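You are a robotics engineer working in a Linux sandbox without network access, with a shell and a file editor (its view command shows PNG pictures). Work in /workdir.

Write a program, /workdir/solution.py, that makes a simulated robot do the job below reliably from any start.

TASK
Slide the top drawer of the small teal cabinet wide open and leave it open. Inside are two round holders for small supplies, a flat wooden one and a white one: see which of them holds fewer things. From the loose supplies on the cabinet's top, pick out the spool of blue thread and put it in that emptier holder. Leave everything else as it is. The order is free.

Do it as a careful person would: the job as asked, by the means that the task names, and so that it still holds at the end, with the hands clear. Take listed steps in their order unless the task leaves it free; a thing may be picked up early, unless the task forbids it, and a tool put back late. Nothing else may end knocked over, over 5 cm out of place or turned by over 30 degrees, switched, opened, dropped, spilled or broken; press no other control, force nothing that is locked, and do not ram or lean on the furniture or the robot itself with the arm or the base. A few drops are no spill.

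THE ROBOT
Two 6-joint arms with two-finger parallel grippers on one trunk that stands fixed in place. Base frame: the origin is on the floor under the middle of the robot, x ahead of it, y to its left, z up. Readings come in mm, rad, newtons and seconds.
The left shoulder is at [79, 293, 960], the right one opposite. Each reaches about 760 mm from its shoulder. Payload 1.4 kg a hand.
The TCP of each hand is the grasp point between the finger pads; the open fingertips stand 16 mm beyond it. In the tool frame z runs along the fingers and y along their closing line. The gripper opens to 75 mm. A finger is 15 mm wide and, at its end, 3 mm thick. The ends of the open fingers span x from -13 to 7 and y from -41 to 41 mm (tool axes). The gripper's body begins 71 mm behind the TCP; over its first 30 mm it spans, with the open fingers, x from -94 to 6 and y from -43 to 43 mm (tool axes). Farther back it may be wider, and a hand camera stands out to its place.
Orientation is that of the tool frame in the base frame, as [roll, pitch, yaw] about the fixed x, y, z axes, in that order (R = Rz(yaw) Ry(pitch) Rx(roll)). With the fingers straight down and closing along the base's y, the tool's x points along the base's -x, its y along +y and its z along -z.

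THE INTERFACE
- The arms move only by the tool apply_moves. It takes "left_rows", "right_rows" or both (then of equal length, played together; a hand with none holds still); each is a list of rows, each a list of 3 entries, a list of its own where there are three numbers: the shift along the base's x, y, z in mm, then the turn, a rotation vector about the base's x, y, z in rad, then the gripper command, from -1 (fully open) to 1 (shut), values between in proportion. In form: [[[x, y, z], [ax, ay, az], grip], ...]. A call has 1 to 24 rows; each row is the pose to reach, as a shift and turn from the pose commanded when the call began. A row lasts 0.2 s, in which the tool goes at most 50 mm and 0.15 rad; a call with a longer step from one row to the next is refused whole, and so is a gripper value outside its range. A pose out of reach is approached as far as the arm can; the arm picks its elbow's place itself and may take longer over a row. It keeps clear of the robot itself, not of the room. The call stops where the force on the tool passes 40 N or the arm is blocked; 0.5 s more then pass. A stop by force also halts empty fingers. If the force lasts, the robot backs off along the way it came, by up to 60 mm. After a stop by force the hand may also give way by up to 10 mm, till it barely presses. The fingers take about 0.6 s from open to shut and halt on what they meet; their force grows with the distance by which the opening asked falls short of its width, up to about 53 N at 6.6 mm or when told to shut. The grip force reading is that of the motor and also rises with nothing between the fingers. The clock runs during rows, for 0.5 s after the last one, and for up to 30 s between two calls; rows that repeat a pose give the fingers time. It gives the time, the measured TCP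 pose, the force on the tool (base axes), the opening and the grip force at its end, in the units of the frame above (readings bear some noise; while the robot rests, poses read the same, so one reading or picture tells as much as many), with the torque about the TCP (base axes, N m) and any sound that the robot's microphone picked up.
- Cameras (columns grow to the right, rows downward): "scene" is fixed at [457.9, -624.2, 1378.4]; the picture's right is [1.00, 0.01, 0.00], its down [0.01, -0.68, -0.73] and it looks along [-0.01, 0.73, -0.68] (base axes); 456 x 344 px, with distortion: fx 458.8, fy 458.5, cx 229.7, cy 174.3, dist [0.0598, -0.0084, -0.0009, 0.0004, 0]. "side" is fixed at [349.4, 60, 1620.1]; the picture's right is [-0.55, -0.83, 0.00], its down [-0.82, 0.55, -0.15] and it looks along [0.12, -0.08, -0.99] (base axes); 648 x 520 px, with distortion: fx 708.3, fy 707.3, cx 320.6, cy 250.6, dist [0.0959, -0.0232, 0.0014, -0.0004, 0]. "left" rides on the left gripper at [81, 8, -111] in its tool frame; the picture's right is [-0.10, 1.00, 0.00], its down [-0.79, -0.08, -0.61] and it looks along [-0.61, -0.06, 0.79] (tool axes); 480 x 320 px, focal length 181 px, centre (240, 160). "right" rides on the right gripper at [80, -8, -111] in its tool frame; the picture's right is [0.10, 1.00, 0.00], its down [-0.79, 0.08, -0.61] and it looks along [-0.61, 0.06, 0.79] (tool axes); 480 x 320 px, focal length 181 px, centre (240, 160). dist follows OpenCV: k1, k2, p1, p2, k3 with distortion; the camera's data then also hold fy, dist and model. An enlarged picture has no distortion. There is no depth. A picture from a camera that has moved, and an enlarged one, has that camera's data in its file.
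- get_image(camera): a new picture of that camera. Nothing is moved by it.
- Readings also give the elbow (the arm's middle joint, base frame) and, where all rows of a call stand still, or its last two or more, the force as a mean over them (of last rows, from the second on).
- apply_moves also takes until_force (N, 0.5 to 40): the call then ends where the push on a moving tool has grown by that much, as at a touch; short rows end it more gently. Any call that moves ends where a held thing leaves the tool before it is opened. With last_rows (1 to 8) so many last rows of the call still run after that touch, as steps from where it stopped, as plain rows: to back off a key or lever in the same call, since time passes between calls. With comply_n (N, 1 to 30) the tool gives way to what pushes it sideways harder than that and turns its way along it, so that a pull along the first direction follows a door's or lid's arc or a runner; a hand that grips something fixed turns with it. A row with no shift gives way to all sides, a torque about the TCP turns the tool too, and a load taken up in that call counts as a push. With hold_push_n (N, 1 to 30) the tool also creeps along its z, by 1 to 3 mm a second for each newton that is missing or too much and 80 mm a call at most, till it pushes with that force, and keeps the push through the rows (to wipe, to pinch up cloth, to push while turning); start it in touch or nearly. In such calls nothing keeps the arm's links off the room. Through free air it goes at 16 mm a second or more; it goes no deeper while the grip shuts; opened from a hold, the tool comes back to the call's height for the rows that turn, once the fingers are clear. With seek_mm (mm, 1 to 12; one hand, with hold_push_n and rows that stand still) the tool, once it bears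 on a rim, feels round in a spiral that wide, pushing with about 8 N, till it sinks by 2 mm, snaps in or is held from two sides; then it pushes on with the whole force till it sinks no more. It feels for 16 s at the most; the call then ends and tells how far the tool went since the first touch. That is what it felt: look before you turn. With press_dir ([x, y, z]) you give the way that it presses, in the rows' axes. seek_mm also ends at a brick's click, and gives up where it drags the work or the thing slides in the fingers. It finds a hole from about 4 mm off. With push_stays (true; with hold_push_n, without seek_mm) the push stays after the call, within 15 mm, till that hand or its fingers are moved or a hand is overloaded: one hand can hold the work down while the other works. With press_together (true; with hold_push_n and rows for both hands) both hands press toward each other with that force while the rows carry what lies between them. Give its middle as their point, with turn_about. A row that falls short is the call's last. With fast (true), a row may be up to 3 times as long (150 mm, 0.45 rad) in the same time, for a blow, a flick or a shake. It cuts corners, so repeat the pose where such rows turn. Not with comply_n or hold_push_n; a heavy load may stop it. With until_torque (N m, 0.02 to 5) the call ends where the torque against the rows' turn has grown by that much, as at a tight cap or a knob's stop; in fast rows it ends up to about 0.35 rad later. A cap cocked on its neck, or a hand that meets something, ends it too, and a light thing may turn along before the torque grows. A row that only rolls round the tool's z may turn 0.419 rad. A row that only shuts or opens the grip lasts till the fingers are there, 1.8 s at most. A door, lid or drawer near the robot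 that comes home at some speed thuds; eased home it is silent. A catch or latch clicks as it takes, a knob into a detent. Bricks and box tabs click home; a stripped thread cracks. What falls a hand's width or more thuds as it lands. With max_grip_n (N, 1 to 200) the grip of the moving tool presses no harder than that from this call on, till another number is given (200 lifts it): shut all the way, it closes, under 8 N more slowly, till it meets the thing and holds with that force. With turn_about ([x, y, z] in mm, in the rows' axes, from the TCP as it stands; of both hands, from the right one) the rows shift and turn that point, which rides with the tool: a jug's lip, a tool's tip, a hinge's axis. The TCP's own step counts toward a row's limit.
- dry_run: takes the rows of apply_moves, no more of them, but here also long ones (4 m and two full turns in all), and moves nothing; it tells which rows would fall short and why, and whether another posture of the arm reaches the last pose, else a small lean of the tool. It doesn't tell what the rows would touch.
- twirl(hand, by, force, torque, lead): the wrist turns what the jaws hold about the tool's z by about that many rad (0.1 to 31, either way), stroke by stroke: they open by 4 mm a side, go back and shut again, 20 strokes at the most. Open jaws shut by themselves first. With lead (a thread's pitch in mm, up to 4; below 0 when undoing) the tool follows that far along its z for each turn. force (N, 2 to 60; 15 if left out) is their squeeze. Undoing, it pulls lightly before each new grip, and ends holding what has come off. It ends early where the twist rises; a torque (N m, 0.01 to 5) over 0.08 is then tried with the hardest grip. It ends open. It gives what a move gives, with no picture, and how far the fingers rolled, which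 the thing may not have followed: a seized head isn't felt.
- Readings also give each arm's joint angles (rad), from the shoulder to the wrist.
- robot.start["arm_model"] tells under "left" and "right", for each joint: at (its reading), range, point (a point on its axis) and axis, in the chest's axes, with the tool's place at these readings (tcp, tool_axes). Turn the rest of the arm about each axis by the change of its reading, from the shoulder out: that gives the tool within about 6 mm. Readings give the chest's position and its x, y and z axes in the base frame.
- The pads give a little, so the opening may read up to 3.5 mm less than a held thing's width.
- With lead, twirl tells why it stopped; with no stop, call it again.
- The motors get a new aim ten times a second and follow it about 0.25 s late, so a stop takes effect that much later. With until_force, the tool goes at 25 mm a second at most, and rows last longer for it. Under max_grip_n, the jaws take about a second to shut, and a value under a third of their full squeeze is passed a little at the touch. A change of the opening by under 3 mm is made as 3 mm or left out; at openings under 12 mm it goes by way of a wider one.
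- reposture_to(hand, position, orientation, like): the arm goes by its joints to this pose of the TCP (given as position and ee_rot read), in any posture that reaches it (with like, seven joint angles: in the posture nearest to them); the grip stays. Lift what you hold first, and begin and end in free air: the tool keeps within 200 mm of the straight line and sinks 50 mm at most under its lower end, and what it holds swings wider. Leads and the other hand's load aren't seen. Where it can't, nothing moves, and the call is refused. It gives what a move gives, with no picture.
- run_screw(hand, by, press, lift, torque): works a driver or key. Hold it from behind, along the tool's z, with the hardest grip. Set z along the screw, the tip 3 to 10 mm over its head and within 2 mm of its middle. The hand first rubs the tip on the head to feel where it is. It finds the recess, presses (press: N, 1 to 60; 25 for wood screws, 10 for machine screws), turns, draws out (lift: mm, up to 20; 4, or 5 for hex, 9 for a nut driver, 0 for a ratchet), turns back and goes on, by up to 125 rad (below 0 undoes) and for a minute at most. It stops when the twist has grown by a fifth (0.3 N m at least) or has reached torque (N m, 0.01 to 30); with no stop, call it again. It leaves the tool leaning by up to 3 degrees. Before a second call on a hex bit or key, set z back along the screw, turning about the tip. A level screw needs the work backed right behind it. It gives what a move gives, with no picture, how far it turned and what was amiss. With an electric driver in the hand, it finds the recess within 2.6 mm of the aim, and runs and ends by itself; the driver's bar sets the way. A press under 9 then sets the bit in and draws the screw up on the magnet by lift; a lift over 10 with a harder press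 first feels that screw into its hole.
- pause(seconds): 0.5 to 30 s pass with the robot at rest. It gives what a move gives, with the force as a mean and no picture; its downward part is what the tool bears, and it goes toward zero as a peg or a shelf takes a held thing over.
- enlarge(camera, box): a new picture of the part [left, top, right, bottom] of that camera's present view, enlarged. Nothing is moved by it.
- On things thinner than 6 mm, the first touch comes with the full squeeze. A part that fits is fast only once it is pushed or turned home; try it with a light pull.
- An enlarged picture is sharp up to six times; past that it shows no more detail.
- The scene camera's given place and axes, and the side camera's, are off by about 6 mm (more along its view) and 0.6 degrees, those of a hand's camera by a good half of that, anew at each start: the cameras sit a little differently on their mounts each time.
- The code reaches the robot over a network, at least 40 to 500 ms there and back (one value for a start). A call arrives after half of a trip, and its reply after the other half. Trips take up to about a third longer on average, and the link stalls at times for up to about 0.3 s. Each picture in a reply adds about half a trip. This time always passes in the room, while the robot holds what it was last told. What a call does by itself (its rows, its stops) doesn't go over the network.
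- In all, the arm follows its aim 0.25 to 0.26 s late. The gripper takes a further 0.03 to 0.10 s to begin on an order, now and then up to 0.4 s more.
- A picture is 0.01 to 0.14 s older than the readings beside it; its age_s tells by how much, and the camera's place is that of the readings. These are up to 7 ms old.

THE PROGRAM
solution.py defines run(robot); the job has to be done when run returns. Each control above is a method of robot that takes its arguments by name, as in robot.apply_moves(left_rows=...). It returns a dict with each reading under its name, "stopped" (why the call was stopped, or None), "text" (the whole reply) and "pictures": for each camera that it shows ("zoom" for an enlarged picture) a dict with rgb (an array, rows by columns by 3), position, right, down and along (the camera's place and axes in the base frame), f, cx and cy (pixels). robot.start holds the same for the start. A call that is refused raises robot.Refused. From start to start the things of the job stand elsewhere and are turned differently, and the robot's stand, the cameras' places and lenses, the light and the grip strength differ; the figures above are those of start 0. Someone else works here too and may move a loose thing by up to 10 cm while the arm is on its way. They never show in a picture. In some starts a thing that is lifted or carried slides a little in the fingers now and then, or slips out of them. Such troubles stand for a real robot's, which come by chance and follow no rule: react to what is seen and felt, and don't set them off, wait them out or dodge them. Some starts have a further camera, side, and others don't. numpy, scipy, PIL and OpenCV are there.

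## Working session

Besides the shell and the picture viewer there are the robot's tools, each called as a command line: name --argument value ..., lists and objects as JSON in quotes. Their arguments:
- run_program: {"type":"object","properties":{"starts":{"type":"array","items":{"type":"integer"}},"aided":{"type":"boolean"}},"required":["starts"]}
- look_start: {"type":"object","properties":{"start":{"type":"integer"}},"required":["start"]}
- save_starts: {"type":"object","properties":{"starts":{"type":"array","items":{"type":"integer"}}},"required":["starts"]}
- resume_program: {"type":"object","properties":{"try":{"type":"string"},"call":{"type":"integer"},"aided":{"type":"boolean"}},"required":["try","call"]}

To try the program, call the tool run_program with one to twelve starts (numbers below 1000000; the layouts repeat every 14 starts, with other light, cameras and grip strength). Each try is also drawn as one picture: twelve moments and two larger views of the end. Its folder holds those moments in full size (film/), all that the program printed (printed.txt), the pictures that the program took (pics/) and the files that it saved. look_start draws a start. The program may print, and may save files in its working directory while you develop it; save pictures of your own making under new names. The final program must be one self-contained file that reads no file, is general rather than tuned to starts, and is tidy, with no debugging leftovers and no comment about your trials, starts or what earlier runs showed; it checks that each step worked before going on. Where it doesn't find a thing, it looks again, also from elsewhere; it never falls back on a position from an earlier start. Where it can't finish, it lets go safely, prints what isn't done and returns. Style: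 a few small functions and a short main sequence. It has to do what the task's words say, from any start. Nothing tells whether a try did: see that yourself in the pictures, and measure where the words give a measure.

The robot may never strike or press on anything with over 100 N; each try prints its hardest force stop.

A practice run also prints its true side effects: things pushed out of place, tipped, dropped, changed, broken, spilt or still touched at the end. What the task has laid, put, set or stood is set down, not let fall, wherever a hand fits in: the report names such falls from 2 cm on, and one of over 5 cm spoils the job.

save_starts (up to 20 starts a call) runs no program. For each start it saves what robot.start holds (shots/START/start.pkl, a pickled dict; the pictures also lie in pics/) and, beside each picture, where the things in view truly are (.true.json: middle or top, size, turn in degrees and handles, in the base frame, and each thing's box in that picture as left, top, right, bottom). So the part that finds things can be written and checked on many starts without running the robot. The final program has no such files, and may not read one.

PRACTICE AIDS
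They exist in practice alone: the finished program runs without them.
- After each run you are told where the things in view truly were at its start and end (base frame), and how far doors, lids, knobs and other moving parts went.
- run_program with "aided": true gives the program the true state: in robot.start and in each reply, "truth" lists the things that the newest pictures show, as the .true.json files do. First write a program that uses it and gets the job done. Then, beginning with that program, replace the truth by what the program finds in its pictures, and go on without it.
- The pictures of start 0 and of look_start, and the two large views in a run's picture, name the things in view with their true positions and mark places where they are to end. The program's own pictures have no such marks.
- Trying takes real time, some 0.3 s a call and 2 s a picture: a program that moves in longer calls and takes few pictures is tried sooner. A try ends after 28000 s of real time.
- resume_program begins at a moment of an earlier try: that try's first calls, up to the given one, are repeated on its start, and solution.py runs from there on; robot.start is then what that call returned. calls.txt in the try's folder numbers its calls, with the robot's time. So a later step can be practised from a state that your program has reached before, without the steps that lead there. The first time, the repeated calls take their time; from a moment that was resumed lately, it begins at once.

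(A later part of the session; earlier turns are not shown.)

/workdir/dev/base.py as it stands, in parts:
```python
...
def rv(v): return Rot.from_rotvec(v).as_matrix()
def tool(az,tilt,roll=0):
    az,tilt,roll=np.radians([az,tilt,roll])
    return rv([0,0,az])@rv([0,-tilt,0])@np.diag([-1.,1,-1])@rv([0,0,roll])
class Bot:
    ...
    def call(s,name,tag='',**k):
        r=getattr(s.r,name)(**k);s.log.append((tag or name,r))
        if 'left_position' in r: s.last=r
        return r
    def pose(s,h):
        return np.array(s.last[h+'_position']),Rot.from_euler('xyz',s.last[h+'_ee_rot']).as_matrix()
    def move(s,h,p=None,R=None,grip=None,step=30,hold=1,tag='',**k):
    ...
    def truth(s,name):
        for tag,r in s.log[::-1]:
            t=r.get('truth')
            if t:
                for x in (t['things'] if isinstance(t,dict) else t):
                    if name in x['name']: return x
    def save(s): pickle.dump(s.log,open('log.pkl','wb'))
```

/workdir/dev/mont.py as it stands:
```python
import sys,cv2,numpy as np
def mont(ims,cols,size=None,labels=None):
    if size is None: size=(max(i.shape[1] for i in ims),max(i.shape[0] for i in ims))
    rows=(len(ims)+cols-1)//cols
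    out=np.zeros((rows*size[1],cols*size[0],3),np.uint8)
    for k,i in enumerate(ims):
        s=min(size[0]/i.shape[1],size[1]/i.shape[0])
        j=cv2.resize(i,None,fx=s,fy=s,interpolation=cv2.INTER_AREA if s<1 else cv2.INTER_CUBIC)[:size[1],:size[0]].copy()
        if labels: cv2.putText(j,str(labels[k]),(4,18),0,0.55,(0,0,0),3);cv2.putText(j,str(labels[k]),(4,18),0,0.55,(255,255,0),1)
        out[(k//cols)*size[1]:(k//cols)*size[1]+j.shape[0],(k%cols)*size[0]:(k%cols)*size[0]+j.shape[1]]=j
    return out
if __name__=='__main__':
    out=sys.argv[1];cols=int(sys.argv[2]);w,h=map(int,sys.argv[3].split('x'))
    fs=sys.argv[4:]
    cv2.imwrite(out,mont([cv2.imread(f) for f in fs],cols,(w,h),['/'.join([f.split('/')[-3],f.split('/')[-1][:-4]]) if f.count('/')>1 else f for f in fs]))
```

run_program --starts '[1]' --aided true

```text
start 1: the program ran to its end; ended at 36 s after 29 calls; force stops 0; side effects: none; picture: runs/003_start1/film.png
truly, at the start (base frame, mm): top stationery cabinet drawer middle [678.0, 10.0, 537.0], slid to 0.0 (shut 0.0, open 315.0); thread spool middle [584.0, 105.0, 641.0], turned 113.0 degrees; embossing folder lid middle [412.0, -325.0, 810.0], turned to -0.0 degrees (shut 0.0, open 78.0); press bed middle [416.0, -325.0, 804.0], slid to 0.0 (shut 0.0, open 165.0); steel roller middle [500.0, -325.0, 829.0], turned to 0.0 degrees (shut 0.0, open 360.0); crank embossing press middle [500.0, -325.0, 822.0], turned -90.0 degrees; cream note paper middle [255.0, -350.0, 760.0], its own corners [[201.0, -280.0, 760.0], [201.0, -420.0, 760.0], [309.0, -420.0, 760.0], [309.0, -280.0, 760.0]], 100% lying open; eraser middle [620.0, -93.0, 626.0], turned -90.0 degrees; glue stick middle [700.0, -103.0, 668.0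], turned -90.0 degrees; pink washi tape roll middle [710.0, 7.0, 627.0], turned -90.0 degrees
truly, at the end (base frame, mm): top stationery cabinet drawer middle [484.0, 10.0, 537.0], slid to 193.3 (shut 0.0, open 315.0); thread spool middle [584.0, 105.0, 641.0], turned 113.0 degrees; button dish middle [448.0, -35.0, 526.0], turned -90.0 degrees; embossing folder lid middle [412.0, -325.0, 810.0], turned to -0.0 degrees (shut 0.0, open 78.0); press bed middle [416.0, -325.0, 804.0], slid to 0.0 (shut 0.0, open 165.0); button middle [447.0, 47.0, 543.0], turned -90.0 degrees; steel roller middle [500.0, -325.0, 829.0], turned to 0.0 degrees (shut 0.0, open 360.0); button middle [431.0, 77.0, 543.0], turned -90.0 degrees; crank embossing press middle [500.0, -325.0, 822.0], turned -90.0 degrees; button middle [462.0, 80.0, 543.0], turned -90.0 degrees; lid middle [447.0, 65.0, 528.0], turned -90.0 degrees; cream note paper middle [255.0, -350.0, 760.0], its own corners [[201.0, -280.0, 760.0], [201.0, -420.0, 760.0], [309.0, -420.0, 760.0], [309.0, -280.0, 760.0]], 100% lying open; eraser middle [620.0, -93.0, 626.0], turned -90.0 degrees; glue stick middle [700.0, -103.0, 668.0], turned -90.0 degrees; pink washi tape roll middle [710.0, 7.0, 627.0], turned -90.0 degrees; second stationery cabinet drawer middle [678.0, 10.0, 441.0], slid to 0.0 (shut 0.0, open 315.0)
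truly, parts that move: top stationery cabinet drawer slides from 0 (shut) to 315 (open) mm: 0 at the start, 0 to 193.3 on the way, 193.3 at the end; embossing folder lid turns from 0 (shut) to 78 (open) degrees: -0 at the start, -0 to -0 on the way, -0 at the end; press bed slides from 0 (shut) to 165 (open) mm: 0 at the start, 0 to 0 on the way, 0 at the end; steel roller turns from 0 (shut) to 360 (open) degrees: 0 at the start, 0 to 0 on the way, 0 at the end; second stationery cabinet drawer slides from 0 (shut) to 315 (open) mm: 0 at the start, 0 to 0 on the way, 0 at the end; third stationery cabinet drawer slides from 0 (shut) to 315 (open) mm: 0 at the start, 0 to 0 on the way, 0 at the end; fourth stationery cabinet drawer slides from 0 (shut) to 315 (open) mm: 0 at the start, 0 to 0 on the way, 0 at the end; fifth stationery cabinet drawer slides from 0 (shut) to 315 (open) mm: 0 at the start, 0 to 0 on the way, 0 at the end
 0.0], 'now': 193.3, 'shut_open': [0.0, 315.0]}, {'name': 'thread spool', 'centre': [584.0, 105.0, 641.0], 'size': [28.0, 28.0, 43.0], 'yaw': 113.0, 'tilt': 0, 'foot_top_z': [620.0, 663.0]}, {'name': 'button dish', 'centre': [448.0, -35.0, 526.0], 'size': [100.0, 98.0, 21.0], 'yaw': -90.0, 'tilt': 0, 'foot_top_z': [515.0, 537.0]}, {'name': 'embossing folder lid', 'centre': [412.0, -325.0, 810.0], 'handles': [[350.0, -325.0, 810.0]], 'moves': 'turns', 'axis': [0.0, 1.0, 0.0], 'pivot': [471.0, -325.0, 810.0], 'now': -0.0, 'shut_open': [0.0, 78.0]}, {'name': 'press bed', 'centre': [416.0, -325.0, 804.0], 'moves': 'slides', 'axis': [1.0, 0.0, 0.0], 'now': 0.0, 'shut_open': [0.0, 165.0]}, {'name': 'button', 'centre': [447.0, 47.0, 543.0], 'size': [22.0, 21.0, 4.0], 'yaw': -90.0, 'tilt': 0, 'foot_top_z': [541.0, 544.0]}, {'name': 'steel roller',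 'centre': [500.0, -325.0, 829.0], 'moves': 'turns', 'axis': [0.0, -1.0, 0.0], 'pivot': [500.0, -325.0, 829.0], 'now': 0.0, 'shut_open': [0.0, 360.0]}, {'name': 'button', 'centre': [431.0, 77.0, 543.0], 'size': [22.0, 21.0, 4.0], 'yaw': -90.0, 'tilt': 0, 'foot_top_z': [541.0, 544.0]}, {'name': 'crank embossing press', 'centre': [500.0, -325.0, 822.0], 'size': [156.0, 300.0, 124.0], 'yaw': -90.0, 'tilt': 0, 'foot_top_z': [760.0, 884.0]}, {'name': 'button', 'centre': [462.0, 80.0, 543.0], 'size': [22.0, 21.0, 4.0], 'yaw': -90.0, 'tilt': 0, 'foot_top_z': [541.0, 544.0]}, {'name': 'lid', 'centre': [447.0, 65.0, 528.0], 'size': [80.0, 80.0, 25.0], 'yaw': -90.0, 'tilt': 0, 'foot_top_z': [515.0, 541.0]}, {'name': 'cream note paper', 'centre': [255.0, -350.0, 760.0], 'corners': [[309.0, -420.0, 760.0], [309.0, -280.0, 760.0], [201.0, -280.0, 760.0], [201.0, -420.0, 760.0]], 'top_z': 760.0, 'own_corners': [[201.0, -280.0, 760.0], [201.0, -420.0, 760.0], [309.0, -420.0, 760.0], [309.0, -280.0, 760.0]], 'lies_open': 1.0}, {'name': 'eraser', 'centre': [620.0, -93.0, 626.0], 'size': [62.0, 22.0, 12.0], 'yaw': -90.0, 'tilt': 0, 'foot_top_z': [620.0, 632.0]}, {'name': 'glue stick', 'centre': [700.0, -103.0, 668.0], 'size': [25.0, 24.0, 97.0], 'yaw': -90.0, 'tilt': 0, 'foot_top_z': [620.0, 717.0]}, {'name': 'pink washi tape roll', 'centre': [710.0, 7.0, 627.0], 'size': [43.0, 43.0, 15.0], 'yaw': -90.0, 'tilt': 0, 'foot_top_z': [620.0, 635.0]}, {'name': 'second stationery cabinet drawer', 'centre': [678.0, 10.0, 441.0], 'handles': [[520.0, 10.0, 456.0]], 'moves': 'slides', 'axis': [-1.0, 0.0, 0.0], 'now': 0.0, 'shut_open': [0.0, 315.0]}]
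```

```bash
cd /workdir; ls runs/003_start1 runs/003_start1/*/; cut -c1-330 runs/003_start1/printed.txt; head -8 runs/003_start1/calls.txt | cut -c1-300
```

```text
runs/003_start1:
calls.txt
film
film.png
log.pkl
pics
printed.txt
solution.py

runs/003_start1/film/:
00_0s.png
01_7s.png
02_7s.png
03_12s.png
04_19s.png
05_19s.png
06_24s.png
07_24s.png
08_30s.png
09_35s.png
10_35s.png
11_36s.png

runs/003_start1/pics/:
000_left.json
000_left.png
000_right.json
000_right.png
000_scene.json
000_scene.png
000_side.json
000_side.png
002_left.json
002_left.png
003_zoom.json
003_zoom.png
007_left.json
007_left.png
008_zoom.json
008_zoom.png
011_left.json
011_left.png
012_zoom.json
012_zoom.png
014_left.json
014_left.png
028_left.json
028_left.png
029_zoom.json
029_zoom.png
031_left.json
031_left.png
033_side.json
033_side.png
034_scene.json
034_scene.png
[{'name': 'top stationery cabinet drawer', 'centre': [678.0, 10.0, 537.0], 'handles': [[520.0, 10.0, 552.0]], 'moves': 'slides', 'axis': [-1.0, 0.0, 0.0], 'now': 0.0, 'shut_open': [0.0, 315.0]}, {'name': 'thread spool', 'centre': [584.0, 105.0, 641.0], 'size': [28.0, 28.0, 43.0], 'yaw': 113.0, 'tilt
look t 2.5 left at [389.8  70.  754. ] err [-0.2  0.   2. ] [-0.2  -0.14  0.06] F [2.0, -0.2, 0.0] open 75.0 0.1 None []
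time: 2.5
left_position: [389.8, 70.0, 754.0]
left_ee_rot: [-3.138, 0.177, -3.14]
left_ft_force: [2.0, -0.2, 0.0]
left_moment: [0.03, 0.15, -0.06]
left_opening: 75.0
left_gripper_force: 0.1
left_joint angles: [0.588, 0.759, 0.0, 1.702, 0.532, 1.665, 0.583]
left_elbow: [228.1, 188.1, 1150.9]
right_position: [372.0, -130.3, 884.1]
right_ee_rot: [3.135, -0.002, 3.142]
right_ft_force: [0.2, 0.6, -0.6]
right_moment: [0.03, 0.03, 0.01]
right_opening: 75.0
right_gripper_force: 0.0
right_joint angles: [0.442, 0.515, 0.0, 1.557, 1.066, 1.564, 0.442]
right_elbow: [196.1, -236.0, 1190.0]
left joints allow a turn about the tool's z of: [2.793, -1.396]
chest position: [0.0, -0.1, 960.0]
chest axes: [[1.0, 0.0, 0.0], [0.0, 1.0, 0.0], [0.0, 0.0, 1.0]]
2.67 times; it has an f, cx and cy of its own {'position': array([291.8,  77.6, 849.8]), 'right': array([0.1 , 1.  , 0.01]), 'down': array([ 0.67, -0.07,  0.74]), 'along': array([ 0.74, -0.06, -0.67]), 'f': 482.3, 'cx': 240.0, 'cy': 320.0, 'age_s': 0.03, 'rgb': (320, 480, 3)}
pre t 7.1 left at [468.6  10.6 626.7] err [0.22 0.6  0.98] [-0.23  0.13  0.41] F [-4.4, 5.9, 5.0] open 75.0 0.1 None []
pre2 t 8.4 left at [491.7   5.7 596.9] err [ 0.38 -4.3   3.94] [-0.17 -1.07 -0.1 ] F [-4.1, 4.1, 2.9] open 45.0 0.0 None []
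in t 12.2 left at [520.9   9.8 552. ] err [ 0.9 -0.2  0. ] [ 0.17  0.02 -0.22] F [0.7, -2.2, 0.4] open 45.0 0.2 None []
shut t 14.9 left at [520.   10.5 550.7] err [-0.9  0.7 -1.3] [-0.86 -0.12  1.49] F [-2.4, 0.5, 2.0] open 11.2 54.3 None []
pull t 17.2 left at [487.3   6.2 551. ] err [17.3 -4.3  0.3] [-1.8  -2.31 -1.02] F [6.0, -1.5, 0.3] open 11.1 54.0 None []
30.0
pull t 19.2 left at [436.2   5.5 550.5] err [-1.1 -0.7 -0.5] [0.11 0.29 0.1 ] F [6.2, -1.0, -0.5] open 11.1 53.8 None []
79.5
pull t 21.2 left at [384.5   4.8 550.3] err [-1.7 -0.7 -0.2] [-0.    0.23  0.16] F [4.5, -2.1, -0.4] open 11.1 53.9 None []
129.7
pull t 23.2 left at [333.9   4.2 549.6] err [-0.6 -0.6 -0.7] [-0.    0.06  0.11] F [3.9, -0.7, 0.1] open 11.1 54.1 None []
178.4
pull t 24.3 left at [320.    4.1 549.6] err [36.1 -0.1  0. ] [ 0.12 -0.11  0.  ] F [4.0, 0.0, -0.1] open 11.1 53.8 None []
191.9
pull t 25.3 left at [318.3   4.1 549.4] err [48.3  0.  -0.2] [0. 0. 0.] F [3.7, -0.6, 0.4] open 11.1 54.1 None []
193.3
time: 25.3
left_position: [318.3, 4.1, 549.4]
left_ee_rot: [2.497, 0.04, 1.581]
left_ft_force: [3.7, -0.6, 0.4]
left_moment: [-0.41, -0.03, -0.18]
left_opening: 11.1
left_gripper_force: 54.1
left_joint angles: [1.129, 1.428, 0.0, 1.689, -0.312, 2.131, -0.515]
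left_elbow: [180.0, 45.9, 998.2]
left hand out of reach, approached as far as the arm can: row 1 (row 1: the arm would meet the robot's body; short by 8.0 mm and 0.0 rad)
right_position: [371.9, -130.3, 884.1]
right_ee_rot: [3.135, -0.002, 3.142]
right_ft_force: [0.5, 0.1, 0.0]
right_moment: [-0.02, 0.02, 0.01]
right_opening: 75.0
right_gripper_force: 0.0
right_joint angles: [0.442, 0.515, 0.0, 1.557, 1.066, 1.564, 0.442]
right_elbow: [196.1, -236.0, 1190.0]
left joints allow a turn about the tool's z of: [0.0, -2.618]
chest position: [0.0, -0.1, 960.0]
chest axes: [[1.0, 0.0, 0.0], [0.0, 1.0, 0.0], [0.0, 0.0, 1.0]]
open t 26.8 left at [319.4   5.2 549.9] err [1.1 1.1 0.5] [ 0.12 -0.06  0.29] F [0.6, 0.7, 0.1] open 45.1 0.0 None []
back t 27.8 left at [312.7  11.4 548.5] err [ 29.42   4.93 -49.29] [0.68 0.53 0.04] F [1.0, -0.5, -2.7] open 45.1 0.0 None []
up t 30.3 left at [365.9   3.8 768.1] err [-3.5 -1.4 -1.8] [ 0.06 -0.23 -0.22] F [0.0, 0.6, -2.8] open 45.1 0.0 None []
over t 31.7 left at [371.6  -0.5 774.4] err [-48.4 -10.5  22.4] [ 23.64 -26.48 -74.35] F [-5.1, 4.4, 1.5] open 75.0 0.2 None []
over t 33.3 left at [371.7  -0.5 774.4] err [-48.3 -10.5  22.4] [ 35.77  -9.73 -68.44] F [-3.6, 3.6, 1.0] open 75.0 0.0 None []
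away t 34.6 left at [371.8  -0.6 774.5] err [ -48.2 -260.6  -77.5] [ 23.57 -26.57 -74.32] F [-4.0, 3.9, 1.4] open 75.0 0.1 None []
[{'name': 'top stationery cabinet drawer', 'centre': [484.0, 10.0, 537.0], 'handles': [[327.0, 10.0, 552.0]], 'moves': 'slides', 'axis': [-1.0, 0.0, 0.0], 'now': 193.3, 'shut_open': [0.0, 315.0]}, {'name': 'thread spool', 'centre': [584.0, 105.0, 641.0], 'size': [28.0, 28.0, 43.0], 'yaw': 113.0, 'tilt': 0, 'foot_top_z': [620.0, 
1 2.5 s apply_moves
2 2.7 s get_image
3 3.1 s enlarge
4 7.1 s apply_moves
5 8.4 s apply_moves
6 8.7 s get_image
7 9.0 s enlarge
8 12.2 s apply_moves
```

View /workdir/runs/003_start1/film.png

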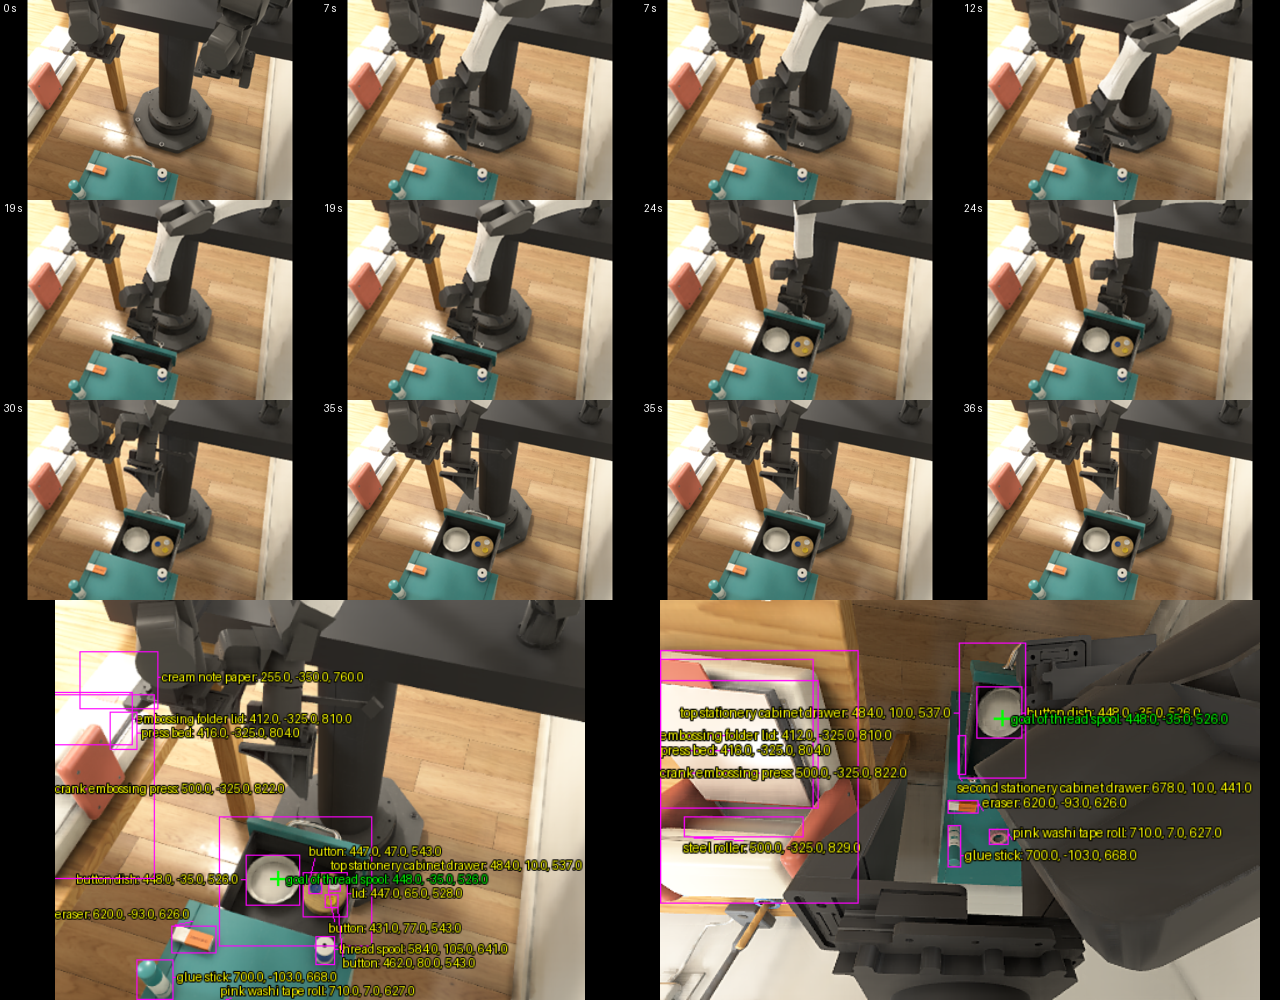

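```bash
cd /workdir; P=runs/003_start1/pics; python3 dev/mont.py viz/a.png 3 640x427 $P/002_left.png $P/003_zoom.png $P/007_left.png $P/008_zoom.png $P/011_left.png $P/012_zoom.png $P/014_left.png $P/028_left.png $P/033_side.png; python3 -c "
import pickle
L=pickle.load(open('runs/003_start1/log.pkl','rb'))
for t,r in L:
    for l in r['text'].split('\n'):
        if 'reach' in l or 'sound' in l: print(t,l)
print(L[-1][1].keys())
"
```

```text
pull left hand out of reach, approached as far as the arm can: row 2 (row 2: the arm would meet the robot's body; short by 7.0 mm and 0.0 rad)
pull left hand out of reach, approached as far as the arm can: row 1 (row 1: the arm would meet the robot's body; short by 8.0 mm and 0.0 rad)
open left hand out of reach, approached as far as the arm can: row 1 (row 1: the arm can't take that pose from this posture; short by 0.0 mm and 0.07 rad)
back left hand out of reach, approached as far as the arm can: row 1 (row 1: the arm would meet the robot's body; short by 32.0 mm and 0.0 rad)
over left hand out of reach, approached as far as the arm can: row 3 (row 3: the arm would meet the other arm; short by 4.0 mm and 0.122 rad)
over left hand out of reach, approached as far as the arm can: row 1 (row 1: the arm would meet the other arm; short by 5.0 mm and 0.105 rad)
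away left hand out of reach, approached as far as the arm can: row 1 (row 1: the arm would meet the other arm; short by 24.0 mm and 0.122 rad)
dict_keys(['stopped', 'text', 'taken', 'truth', 'pictures'])
```

View /workdir/viz/a.png

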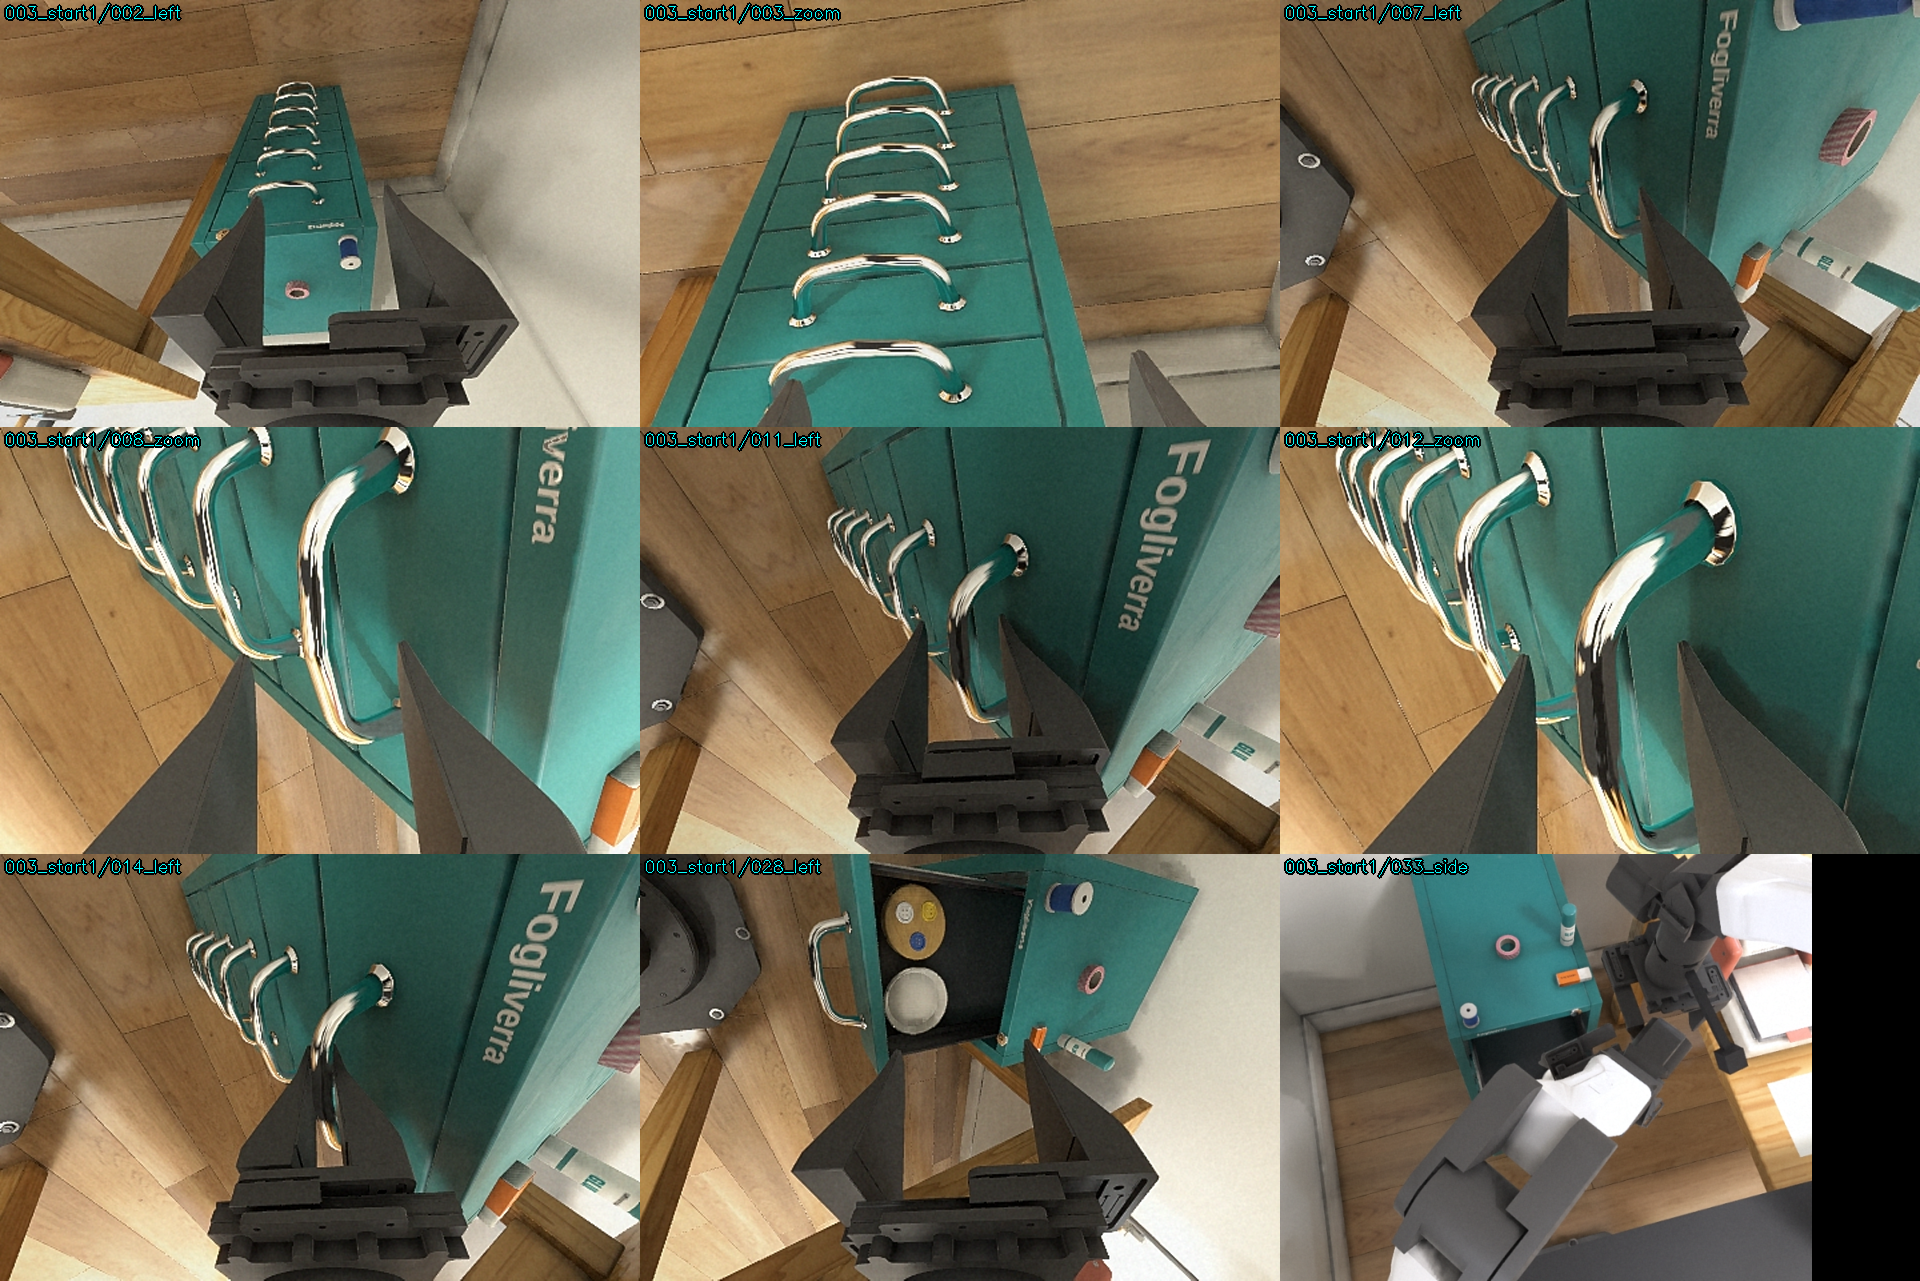

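```bash
cd /workdir; cat > dev/e2.py <<'E'
def run(robot):
    b=Bot(robot)
    try:
        r=b.move('right',[250,-480,1050],tool(-40,0,0),tag='park')
        h='left'
        b.move(h,[400,70,750],tool(0,10,90),tag='a')
        p0,R0=b.pose(h)
        def dry(ps):
            rows=[[list(np.array(p)-p0),list(Rot.from_matrix(R@R0.T).as_rotvec()),0] for p,R in ps]
            return robot.dry_run(left_rows=rows)
        first=True
        for y in (10,-40):
          for lean in (0,-15,15,-30):
            for tilt in (30,20,10,0,-10,-20):
                R=tool(0,tilt,90)@rv([0,np.radians(lean),0])
                r=dry([([x,y,552],R) for x in range(380,139,-20)])
                if first: print(r);first=False
                print(y,lean,tilt,R[:,2],r['text'][:150].replace('\n',' '))
    finally: b.save()
E
cat dev/base.py dev/e2.py > solution.py
```

```text
(no output)
```

run_program --starts '[1]' --aided true

```text
start 1: the program ran to its end; ended at 19 s after 50 calls; force stops 0; side effects: none; picture: runs/004_start1/film.png
truly, at the start (base frame, mm): top stationery cabinet drawer middle [678.0, 10.0, 537.0], slid to 0.0 (shut 0.0, open 315.0); thread spool middle [584.0, 105.0, 641.0], turned 113.0 degrees; embossing folder lid middle [412.0, -325.0, 810.0], turned to -0.0 degrees (shut 0.0, open 78.0); press bed middle [416.0, -325.0, 804.0], slid to 0.0 (shut 0.0, open 165.0); steel roller middle [500.0, -325.0, 829.0], turned to 0.0 degrees (shut 0.0, open 360.0); crank embossing press middle [500.0, -325.0, 822.0], turned -90.0 degrees; cream note paper middle [255.0, -350.0, 760.0], its own corners [[201.0, -280.0, 760.0], [201.0, -420.0, 760.0], [309.0, -420.0, 760.0], [309.0, -280.0, 760.0]], 100% lying open; eraser middle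 [620.0, -93.0, 626.0], turned -90.0 degrees; glue stick middle [700.0, -103.0, 668.0], turned -90.0 degrees; pink washi tape roll middle [710.0, 7.0, 627.0], turned -90.0 degrees
truly, at the end (base frame, mm): top stationery cabinet drawer middle [678.0, 10.0, 537.0], slid to 0.0 (shut 0.0, open 315.0); thread spool middle [584.0, 105.0, 641.0], turned 113.0 degrees; cream note paper middle [255.0, -350.0, 760.0], its own corners [[201.0, -280.0, 760.0], [201.0, -420.0, 760.0], [309.0, -420.0, 760.0], [309.0, -280.0, 760.0]], 100% lying open; embossing folder lid middle [412.0, -325.0, 810.0], turned to -0.0 degrees (shut 0.0, open 78.0); eraser middle [620.0, -93.0, 626.0], turned -90.0 degrees; press bed middle [416.0, -325.0, 804.0], slid to 0.0 (shut 0.0, open 165.0); pink washi tape roll middle [710.0, 7.0, 627.0], turned -90.0 degrees; steel roller middle [500.0, -325.0, 829.0], turned to 0.0 degrees (shut 0.0, open 360.0); glue stick middle [700.0, -103.0, 668.0], turned -90.0 degrees; crank embossing press middle [500.0, -325.0, 822.0], turned -90.0 degrees; punch lever middle [585.0, -580.0, 833.0], turned to -0.0 degrees (shut 0.0, open 15.0); punch catch drawer middle [549.0, -580.0, 767.0], slid to 0.0 (shut 0.0, open 100.0); second stationery cabinet drawer middle [678.0, 10.0, 441.0], slid to 0.0 (shut 0.0, open 315.0); yellow ticket die-cut middle [356.0, -760.0, 763.0], turned -90.0 degrees; lever circle punch middle [575.0, -580.0, 794.0], turned -90.0 degrees; blue banner die-cut middle [344.0, -796.0, 762.0], turned -90.0 degrees
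truly, parts that move: top stationery cabinet drawer slides from 0 (shut) to 315 (open) mm: 0 at the start, 0 to 0 on the way, 0 at the end; embossing folder lid turns from 0 (shut) to 78 (open) degrees: -0 at the start, -0 to -0 on the way, -0 at the end; press bed slides from 0 (shut) to 165 (open) mm: 0 at the start, 0 to 0 on the way, 0 at the end; steel roller turns from 0 (shut) to 360 (open) degrees: 0 at the start, 0 to 0 on the way, 0 at the end; second stationery cabinet drawer slides from 0 (shut) to 315 (open) mm: 0 at the start, 0 to 0 on the way, 0 at the end; punch lever turns from 0 (shut) to 15 (open) degrees: -0 at the start, -0 to -0 on the way, -0 at the end; punch catch drawer slides from 0 (shut) to 100 (open) mm: 0 at the start, 0 to 0 on the way, 0 at the end
d fall short: row 11, 12, 13 (row 11: the arm would meet the robot's body; short by 7.0 mm and 0.0 rad; no clear posture reaches the las
-40 -15 -20 [-0.33 -0.26 -0.91] left hand would fall short: row 1, 13 (row 1: the arm can't take that pose from this posture; short by 9.0 mm and 0.017 rad; no clear posture reaches 
-40 15 30 [ 0.48  0.26 -0.84] left hand would fall short: row 1, 6, 7, 8, 9, 10, 11, 12, 13 (row 1: the arm would meet the robot's body; short by 4.0 mm and 0.0 rad; no clear postu
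-40 15 20 [ 0.33  0.26 -0.91] left hand would fall short: row 1, 2, 7, 8, 9, 10, 11, 12, 13 (row 1: the arm is stretched; short by 12.0 mm and 0.017 rad; no clear posture reaches t
-40 15 10 [ 0.17  0.26 -0.95] left hand would fall short: row 1, 2, 3, 4, 9, 10, 11, 12, 13 (row 1: the arm can't take that pose from this posture; short by 28.0 mm and 0.035 rad; 
-40 15 0 [-0.    0.26 -0.97] left hand would fall short: row 1, 2, 3, 4, 5, 6, 10, 11, 12, 13 (row 1: the arm can't take that pose from this posture; short by 48.0 mm and 0.07 rad
-40 15 -10 [-0.17  0.26 -0.95] left hand would fall short: row 1, 2, 3, 4, 5, 6, 7, 8, 11, 12, 13 (row 1: the arm can't take that pose from this posture; short by 69.0 mm and 0.14 r
-40 15 -20 [-0.33  0.26 -0.91] left hand would fall short: row 1, 2, 3, 4, 5, 6, 7, 8, 9, 10, 11, 12, 13 (row 1: the arm can't take that pose from this posture; short by 86.0 mm and
-40 -30 30 [ 0.43 -0.5  -0.75] left hand would fall short: row 5, 6, 7, 8, 9, 10, 11, 12, 13 (row 5: the arm would meet the robot's body; short by 5.0 mm and 0.0 rad; no clear postu
-40 -30 20 [ 0.3  -0.5  -0.81] left hand would fall short: row 7, 8, 9, 10, 11, 12, 13 (row 7: the arm would meet the robot's body; short by 23.0 mm and 0.0 rad; no clear posture re
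-40 -30 10 [ 0.15 -0.5  -0.85] left hand would fall short: row 8, 9, 10, 11, 12, 13 (row 8: the arm would meet the robot's body; short by 16.0 mm and 0.0 rad; no clear posture reach
-40 -30 0 [ 0.   -0.5  -0.87] left hand would fall short: row 9, 10, 11, 12, 13 (row 9: the arm would meet the robot's body; short by 6.0 mm and 0.0 rad; no clear posture reaches t
-40 -30 -10 [-0.15 -0.5  -0.85] left hand would fall short: row 11, 12, 13 (row 11: the arm would meet the robot's body; short by 16.0 mm and 0.0 rad; no clear posture reaches the la
-40 -30 -20 [-0.3  -0.5  -0.81] left hand would fall short: row 13 (row 13: the arm would meet the robot's body; short by 22.0 mm and 0.0 rad; no clear posture reaches the last pose
```

```bash
cd /workdir; head -3 runs/004_start1/printed.txt | cut -c1-700; grep -E '^-?[0-9]+ -?[0-9]+ ' runs/004_start1/printed.txt | sed -e 's/left hand would fall short//' -e 's/the arm //' -e 's/\[.*\]//' | cut -c1-110 | head -18
```

```text
park t 3.3 right at [ 260.8 -447.9 1033.1] err [ 10.8  32.1 -16.9] [-0.28 -0.21  3.47] F [-3.5, 4.8, -5.0] open 75.0 0.1 None []
a t 7.0 left at [400.4  69.3 753.1] err [ 0.4 -0.7  3.1] [-0.46 -0.18  0.59] F [0.1, 1.7, 0.7] open 75.0 0.1 None []
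{'stopped': None, 'text': "left hand would fall short: row 6, 7, 8, 9, 10, 11, 12, 13 (row 6: the arm would meet the robot's body; short by 16.0 mm and 0.0 rad; no clear posture reaches the last pose from here)", 'left hand would fall short': "row 6, 7, 8, 9, 10, 11, 12, 13 (row 6: the arm would meet the robot's body; short by 16.0 mm and 0.0 rad; no clear posture reaches the last pose from here)", 'truth': [{'name': 'top stationery cabinet drawer', 'centre': [678.0, 10.0, 537.0], 'handles': [[520.0, 10.0, 552.0]], 'moves': 'slides', 'axis': [-1.0, 0.0, 0.0], 'now': 0.0, 'shut_open': [0.0, 315.0]}, {'name': 'thread spool', 'centre': [584.0, 105.0, 641.0], 'size': [28.0, 28.0, 43.0], 'yaw': 1
10 0 30  : row 6, 7, 8, 9, 10, 11, 12, 13 (row 6: would meet the robot's body; short by 16.0 mm and 0.0 rad; n
10 0 20  : row 7, 8, 9, 10, 11, 12, 13 (row 7: would meet the robot's body; short by 11.0 mm and 0.0 rad; no c
10 0 10  : row 9, 10, 11, 12, 13 (row 9: would meet the robot's body; short by 23.0 mm and 0.0 rad; no clear p
10 0 0  : row 10, 11, 12, 13 (row 10: would meet the robot's body; short by 13.0 mm and 0.0 rad; no clear post
10 0 -10  : row 12, 13 (row 12: would meet the robot's body; short by 19.0 mm and 0.0 rad; no clear posture re
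10 0 -20  : row 1, 2, 13 (row 1: can't take that pose from this posture; short by 20.0 mm and 0.052 rad; no cl
10 -15 30  : row 5, 6, 7, 8, 9, 10, 11, 12, 13 (row 5: would meet the robot's body; short by 7.0 mm and 0.0 ra
10 -15 20  : row 7, 8, 9, 10, 11, 12, 13 (row 7: would meet the robot's body; short by 23.0 mm and 0.0 rad; no
10 -15 10  : row 8, 9, 10, 11, 12, 13 (row 8: would meet the robot's body; short by 12.0 mm and 0.0 rad; no cl
10 -15 0  : row 10, 11, 12, 13 (row 10: would meet the robot's body; short by 21.0 mm and 0.0 rad; no clear po
10 -15 -10  : row 11, 12, 13 (row 11: would meet the robot's body; short by 7.0 mm and 0.0 rad; no clear postu
10 -15 -20  : row 13 (row 13: would meet the robot's body; short by 13.0 mm and 0.0 rad; no clear posture reac
10 15 30  : row 7, 8, 9, 10, 11, 12, 13 (row 7: would meet the robot's body; short by 20.0 mm and 0.0 rad; no 
10 15 20  : row 8, 9, 10, 11, 12, 13 (row 8: would meet the robot's body; short by 15.0 mm and 0.0 rad; no cle
10 15 10  : row 9, 10, 11, 12, 13 (row 9: would meet the robot's body; short by 10.0 mm and 0.0 rad; no clear 
10 15 0  : row 1, 10, 11, 12, 13 (row 1: can't take that pose from this posture; short by 7.0 mm and 0.017 rad
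10 15 -10  : row 1, 2, 3, 12, 13 (row 1: can't take that pose from this posture; short by 33.0 mm and 0.07 rad
10 15 -20  : row 1, 2, 3, 4, 5, 13 (row 1: can't take that pose from this posture; short by 57.0 mm and 0.157 
```

```bash
cd /workdir; cat > dev/e3.py <<'E'
def zoom(b,h,p,mm):
    pic=b.call('get_image',camera=h)['pictures'][h]
    d=np.array(p)-pic['position'];z=d@pic['along'];u=pic['cx']+pic['f']*d@pic['right']/z;v=pic['cy']+pic['f']*d@pic['down']/z
    w=min(240,max(40,pic['f']*mm/z));hh=w*2/3
    u=np.clip(u,w,480-w);v=np.clip(v,hh,320-hh)
    b.call('enlarge',camera=h,box=[int(u-w),int(v-hh),int(u+w),int(v+hh)])
def run(robot):
    b=Bot(robot)
    try:
        dr=b.truth('cabinet drawer');H=np.array(dr['handles'][0]);ax=np.array(dr['axis']);ax/=np.linalg.norm(ax)
        yaw=np.degrees(np.arctan2(-ax[1],-ax[0]));lat=np.cross([0,0,1],-ax)
        h,o,sg=('left','right',1) if H[1]>-10 else ('right','left',-1)
        b.move(o,[290,-300*sg,960],tool(0,10,0),tag='park')
        b.move(h,H+ax*110+lat*40*sg+[0,0,300],tool(yaw,15,45*sg),tag='look0')
        b.call('get_image',camera=h)
        b.move(h,H+ax*110+lat*0*sg+[0,0,250],tool(yaw,20,90*sg),tag='look1')
        b.call('get_image',camera=h)
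        R=tool(yaw,35,90*sg)@rv([0,np.radians(-10),0])
        b.move(h,H-R[:,2]*70,R,grip=0,tag='pre')
        b.call('get_image',camera=h)
        b.move(h,H,R,step=12,tag='in')
        b.move(h,H,R,tag='in2')
        b.call('get_image',camera=h)
        b.move(h,grip=1,hold=3,tag='shut',max_grip_n=25)
        b.call('get_image',camera=h)
        p,_=b.pose(h)
        for s,t in [(100,20),(200,5),(305,-10)]:
            r=b.move(h,p+ax*s,tool(yaw,t,90*sg),step=12,tag='pull');print(b.truth('cabinet drawer')['now'],[l for l in r['text'].split('\n') if 'reach' in l or 'sound' in l])
        b.call('get_image',camera=h)
        b.move(h,grip=0.45,hold=3,tag='open')
        p,R=b.pose(h)
        b.move(h,p+[0,0,70]-ax*5,tag='back',step=12);print(b.truth('cabinet drawer')['now'])
        b.move(h,p+[0,0,150]-ax*60,tool(yaw,0,90*sg),grip=-1,tag='up')
        C=p-ax*121;C[2]=535
        zoom(b,h,C,150)
        b.move(h,C+[0,0,200]-ax*100,tool(yaw-20*sg,0,0),tag='over')
        zoom(b,h,C,150)
        b.move(h,C+[0,0,230]-ax*150,tool(yaw-20*sg,20,0),tag='over2')
        b.call('get_image',camera=h)
        b.move(h,[290,300*sg,960],tool(0,10,0),tag='away')
        b.call('get_image',camera='side');r=b.call('get_image',camera='scene')
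    finally: b.save()
E
cat dev/base.py dev/e3.py > solution.py
```

```text
(no output)
```

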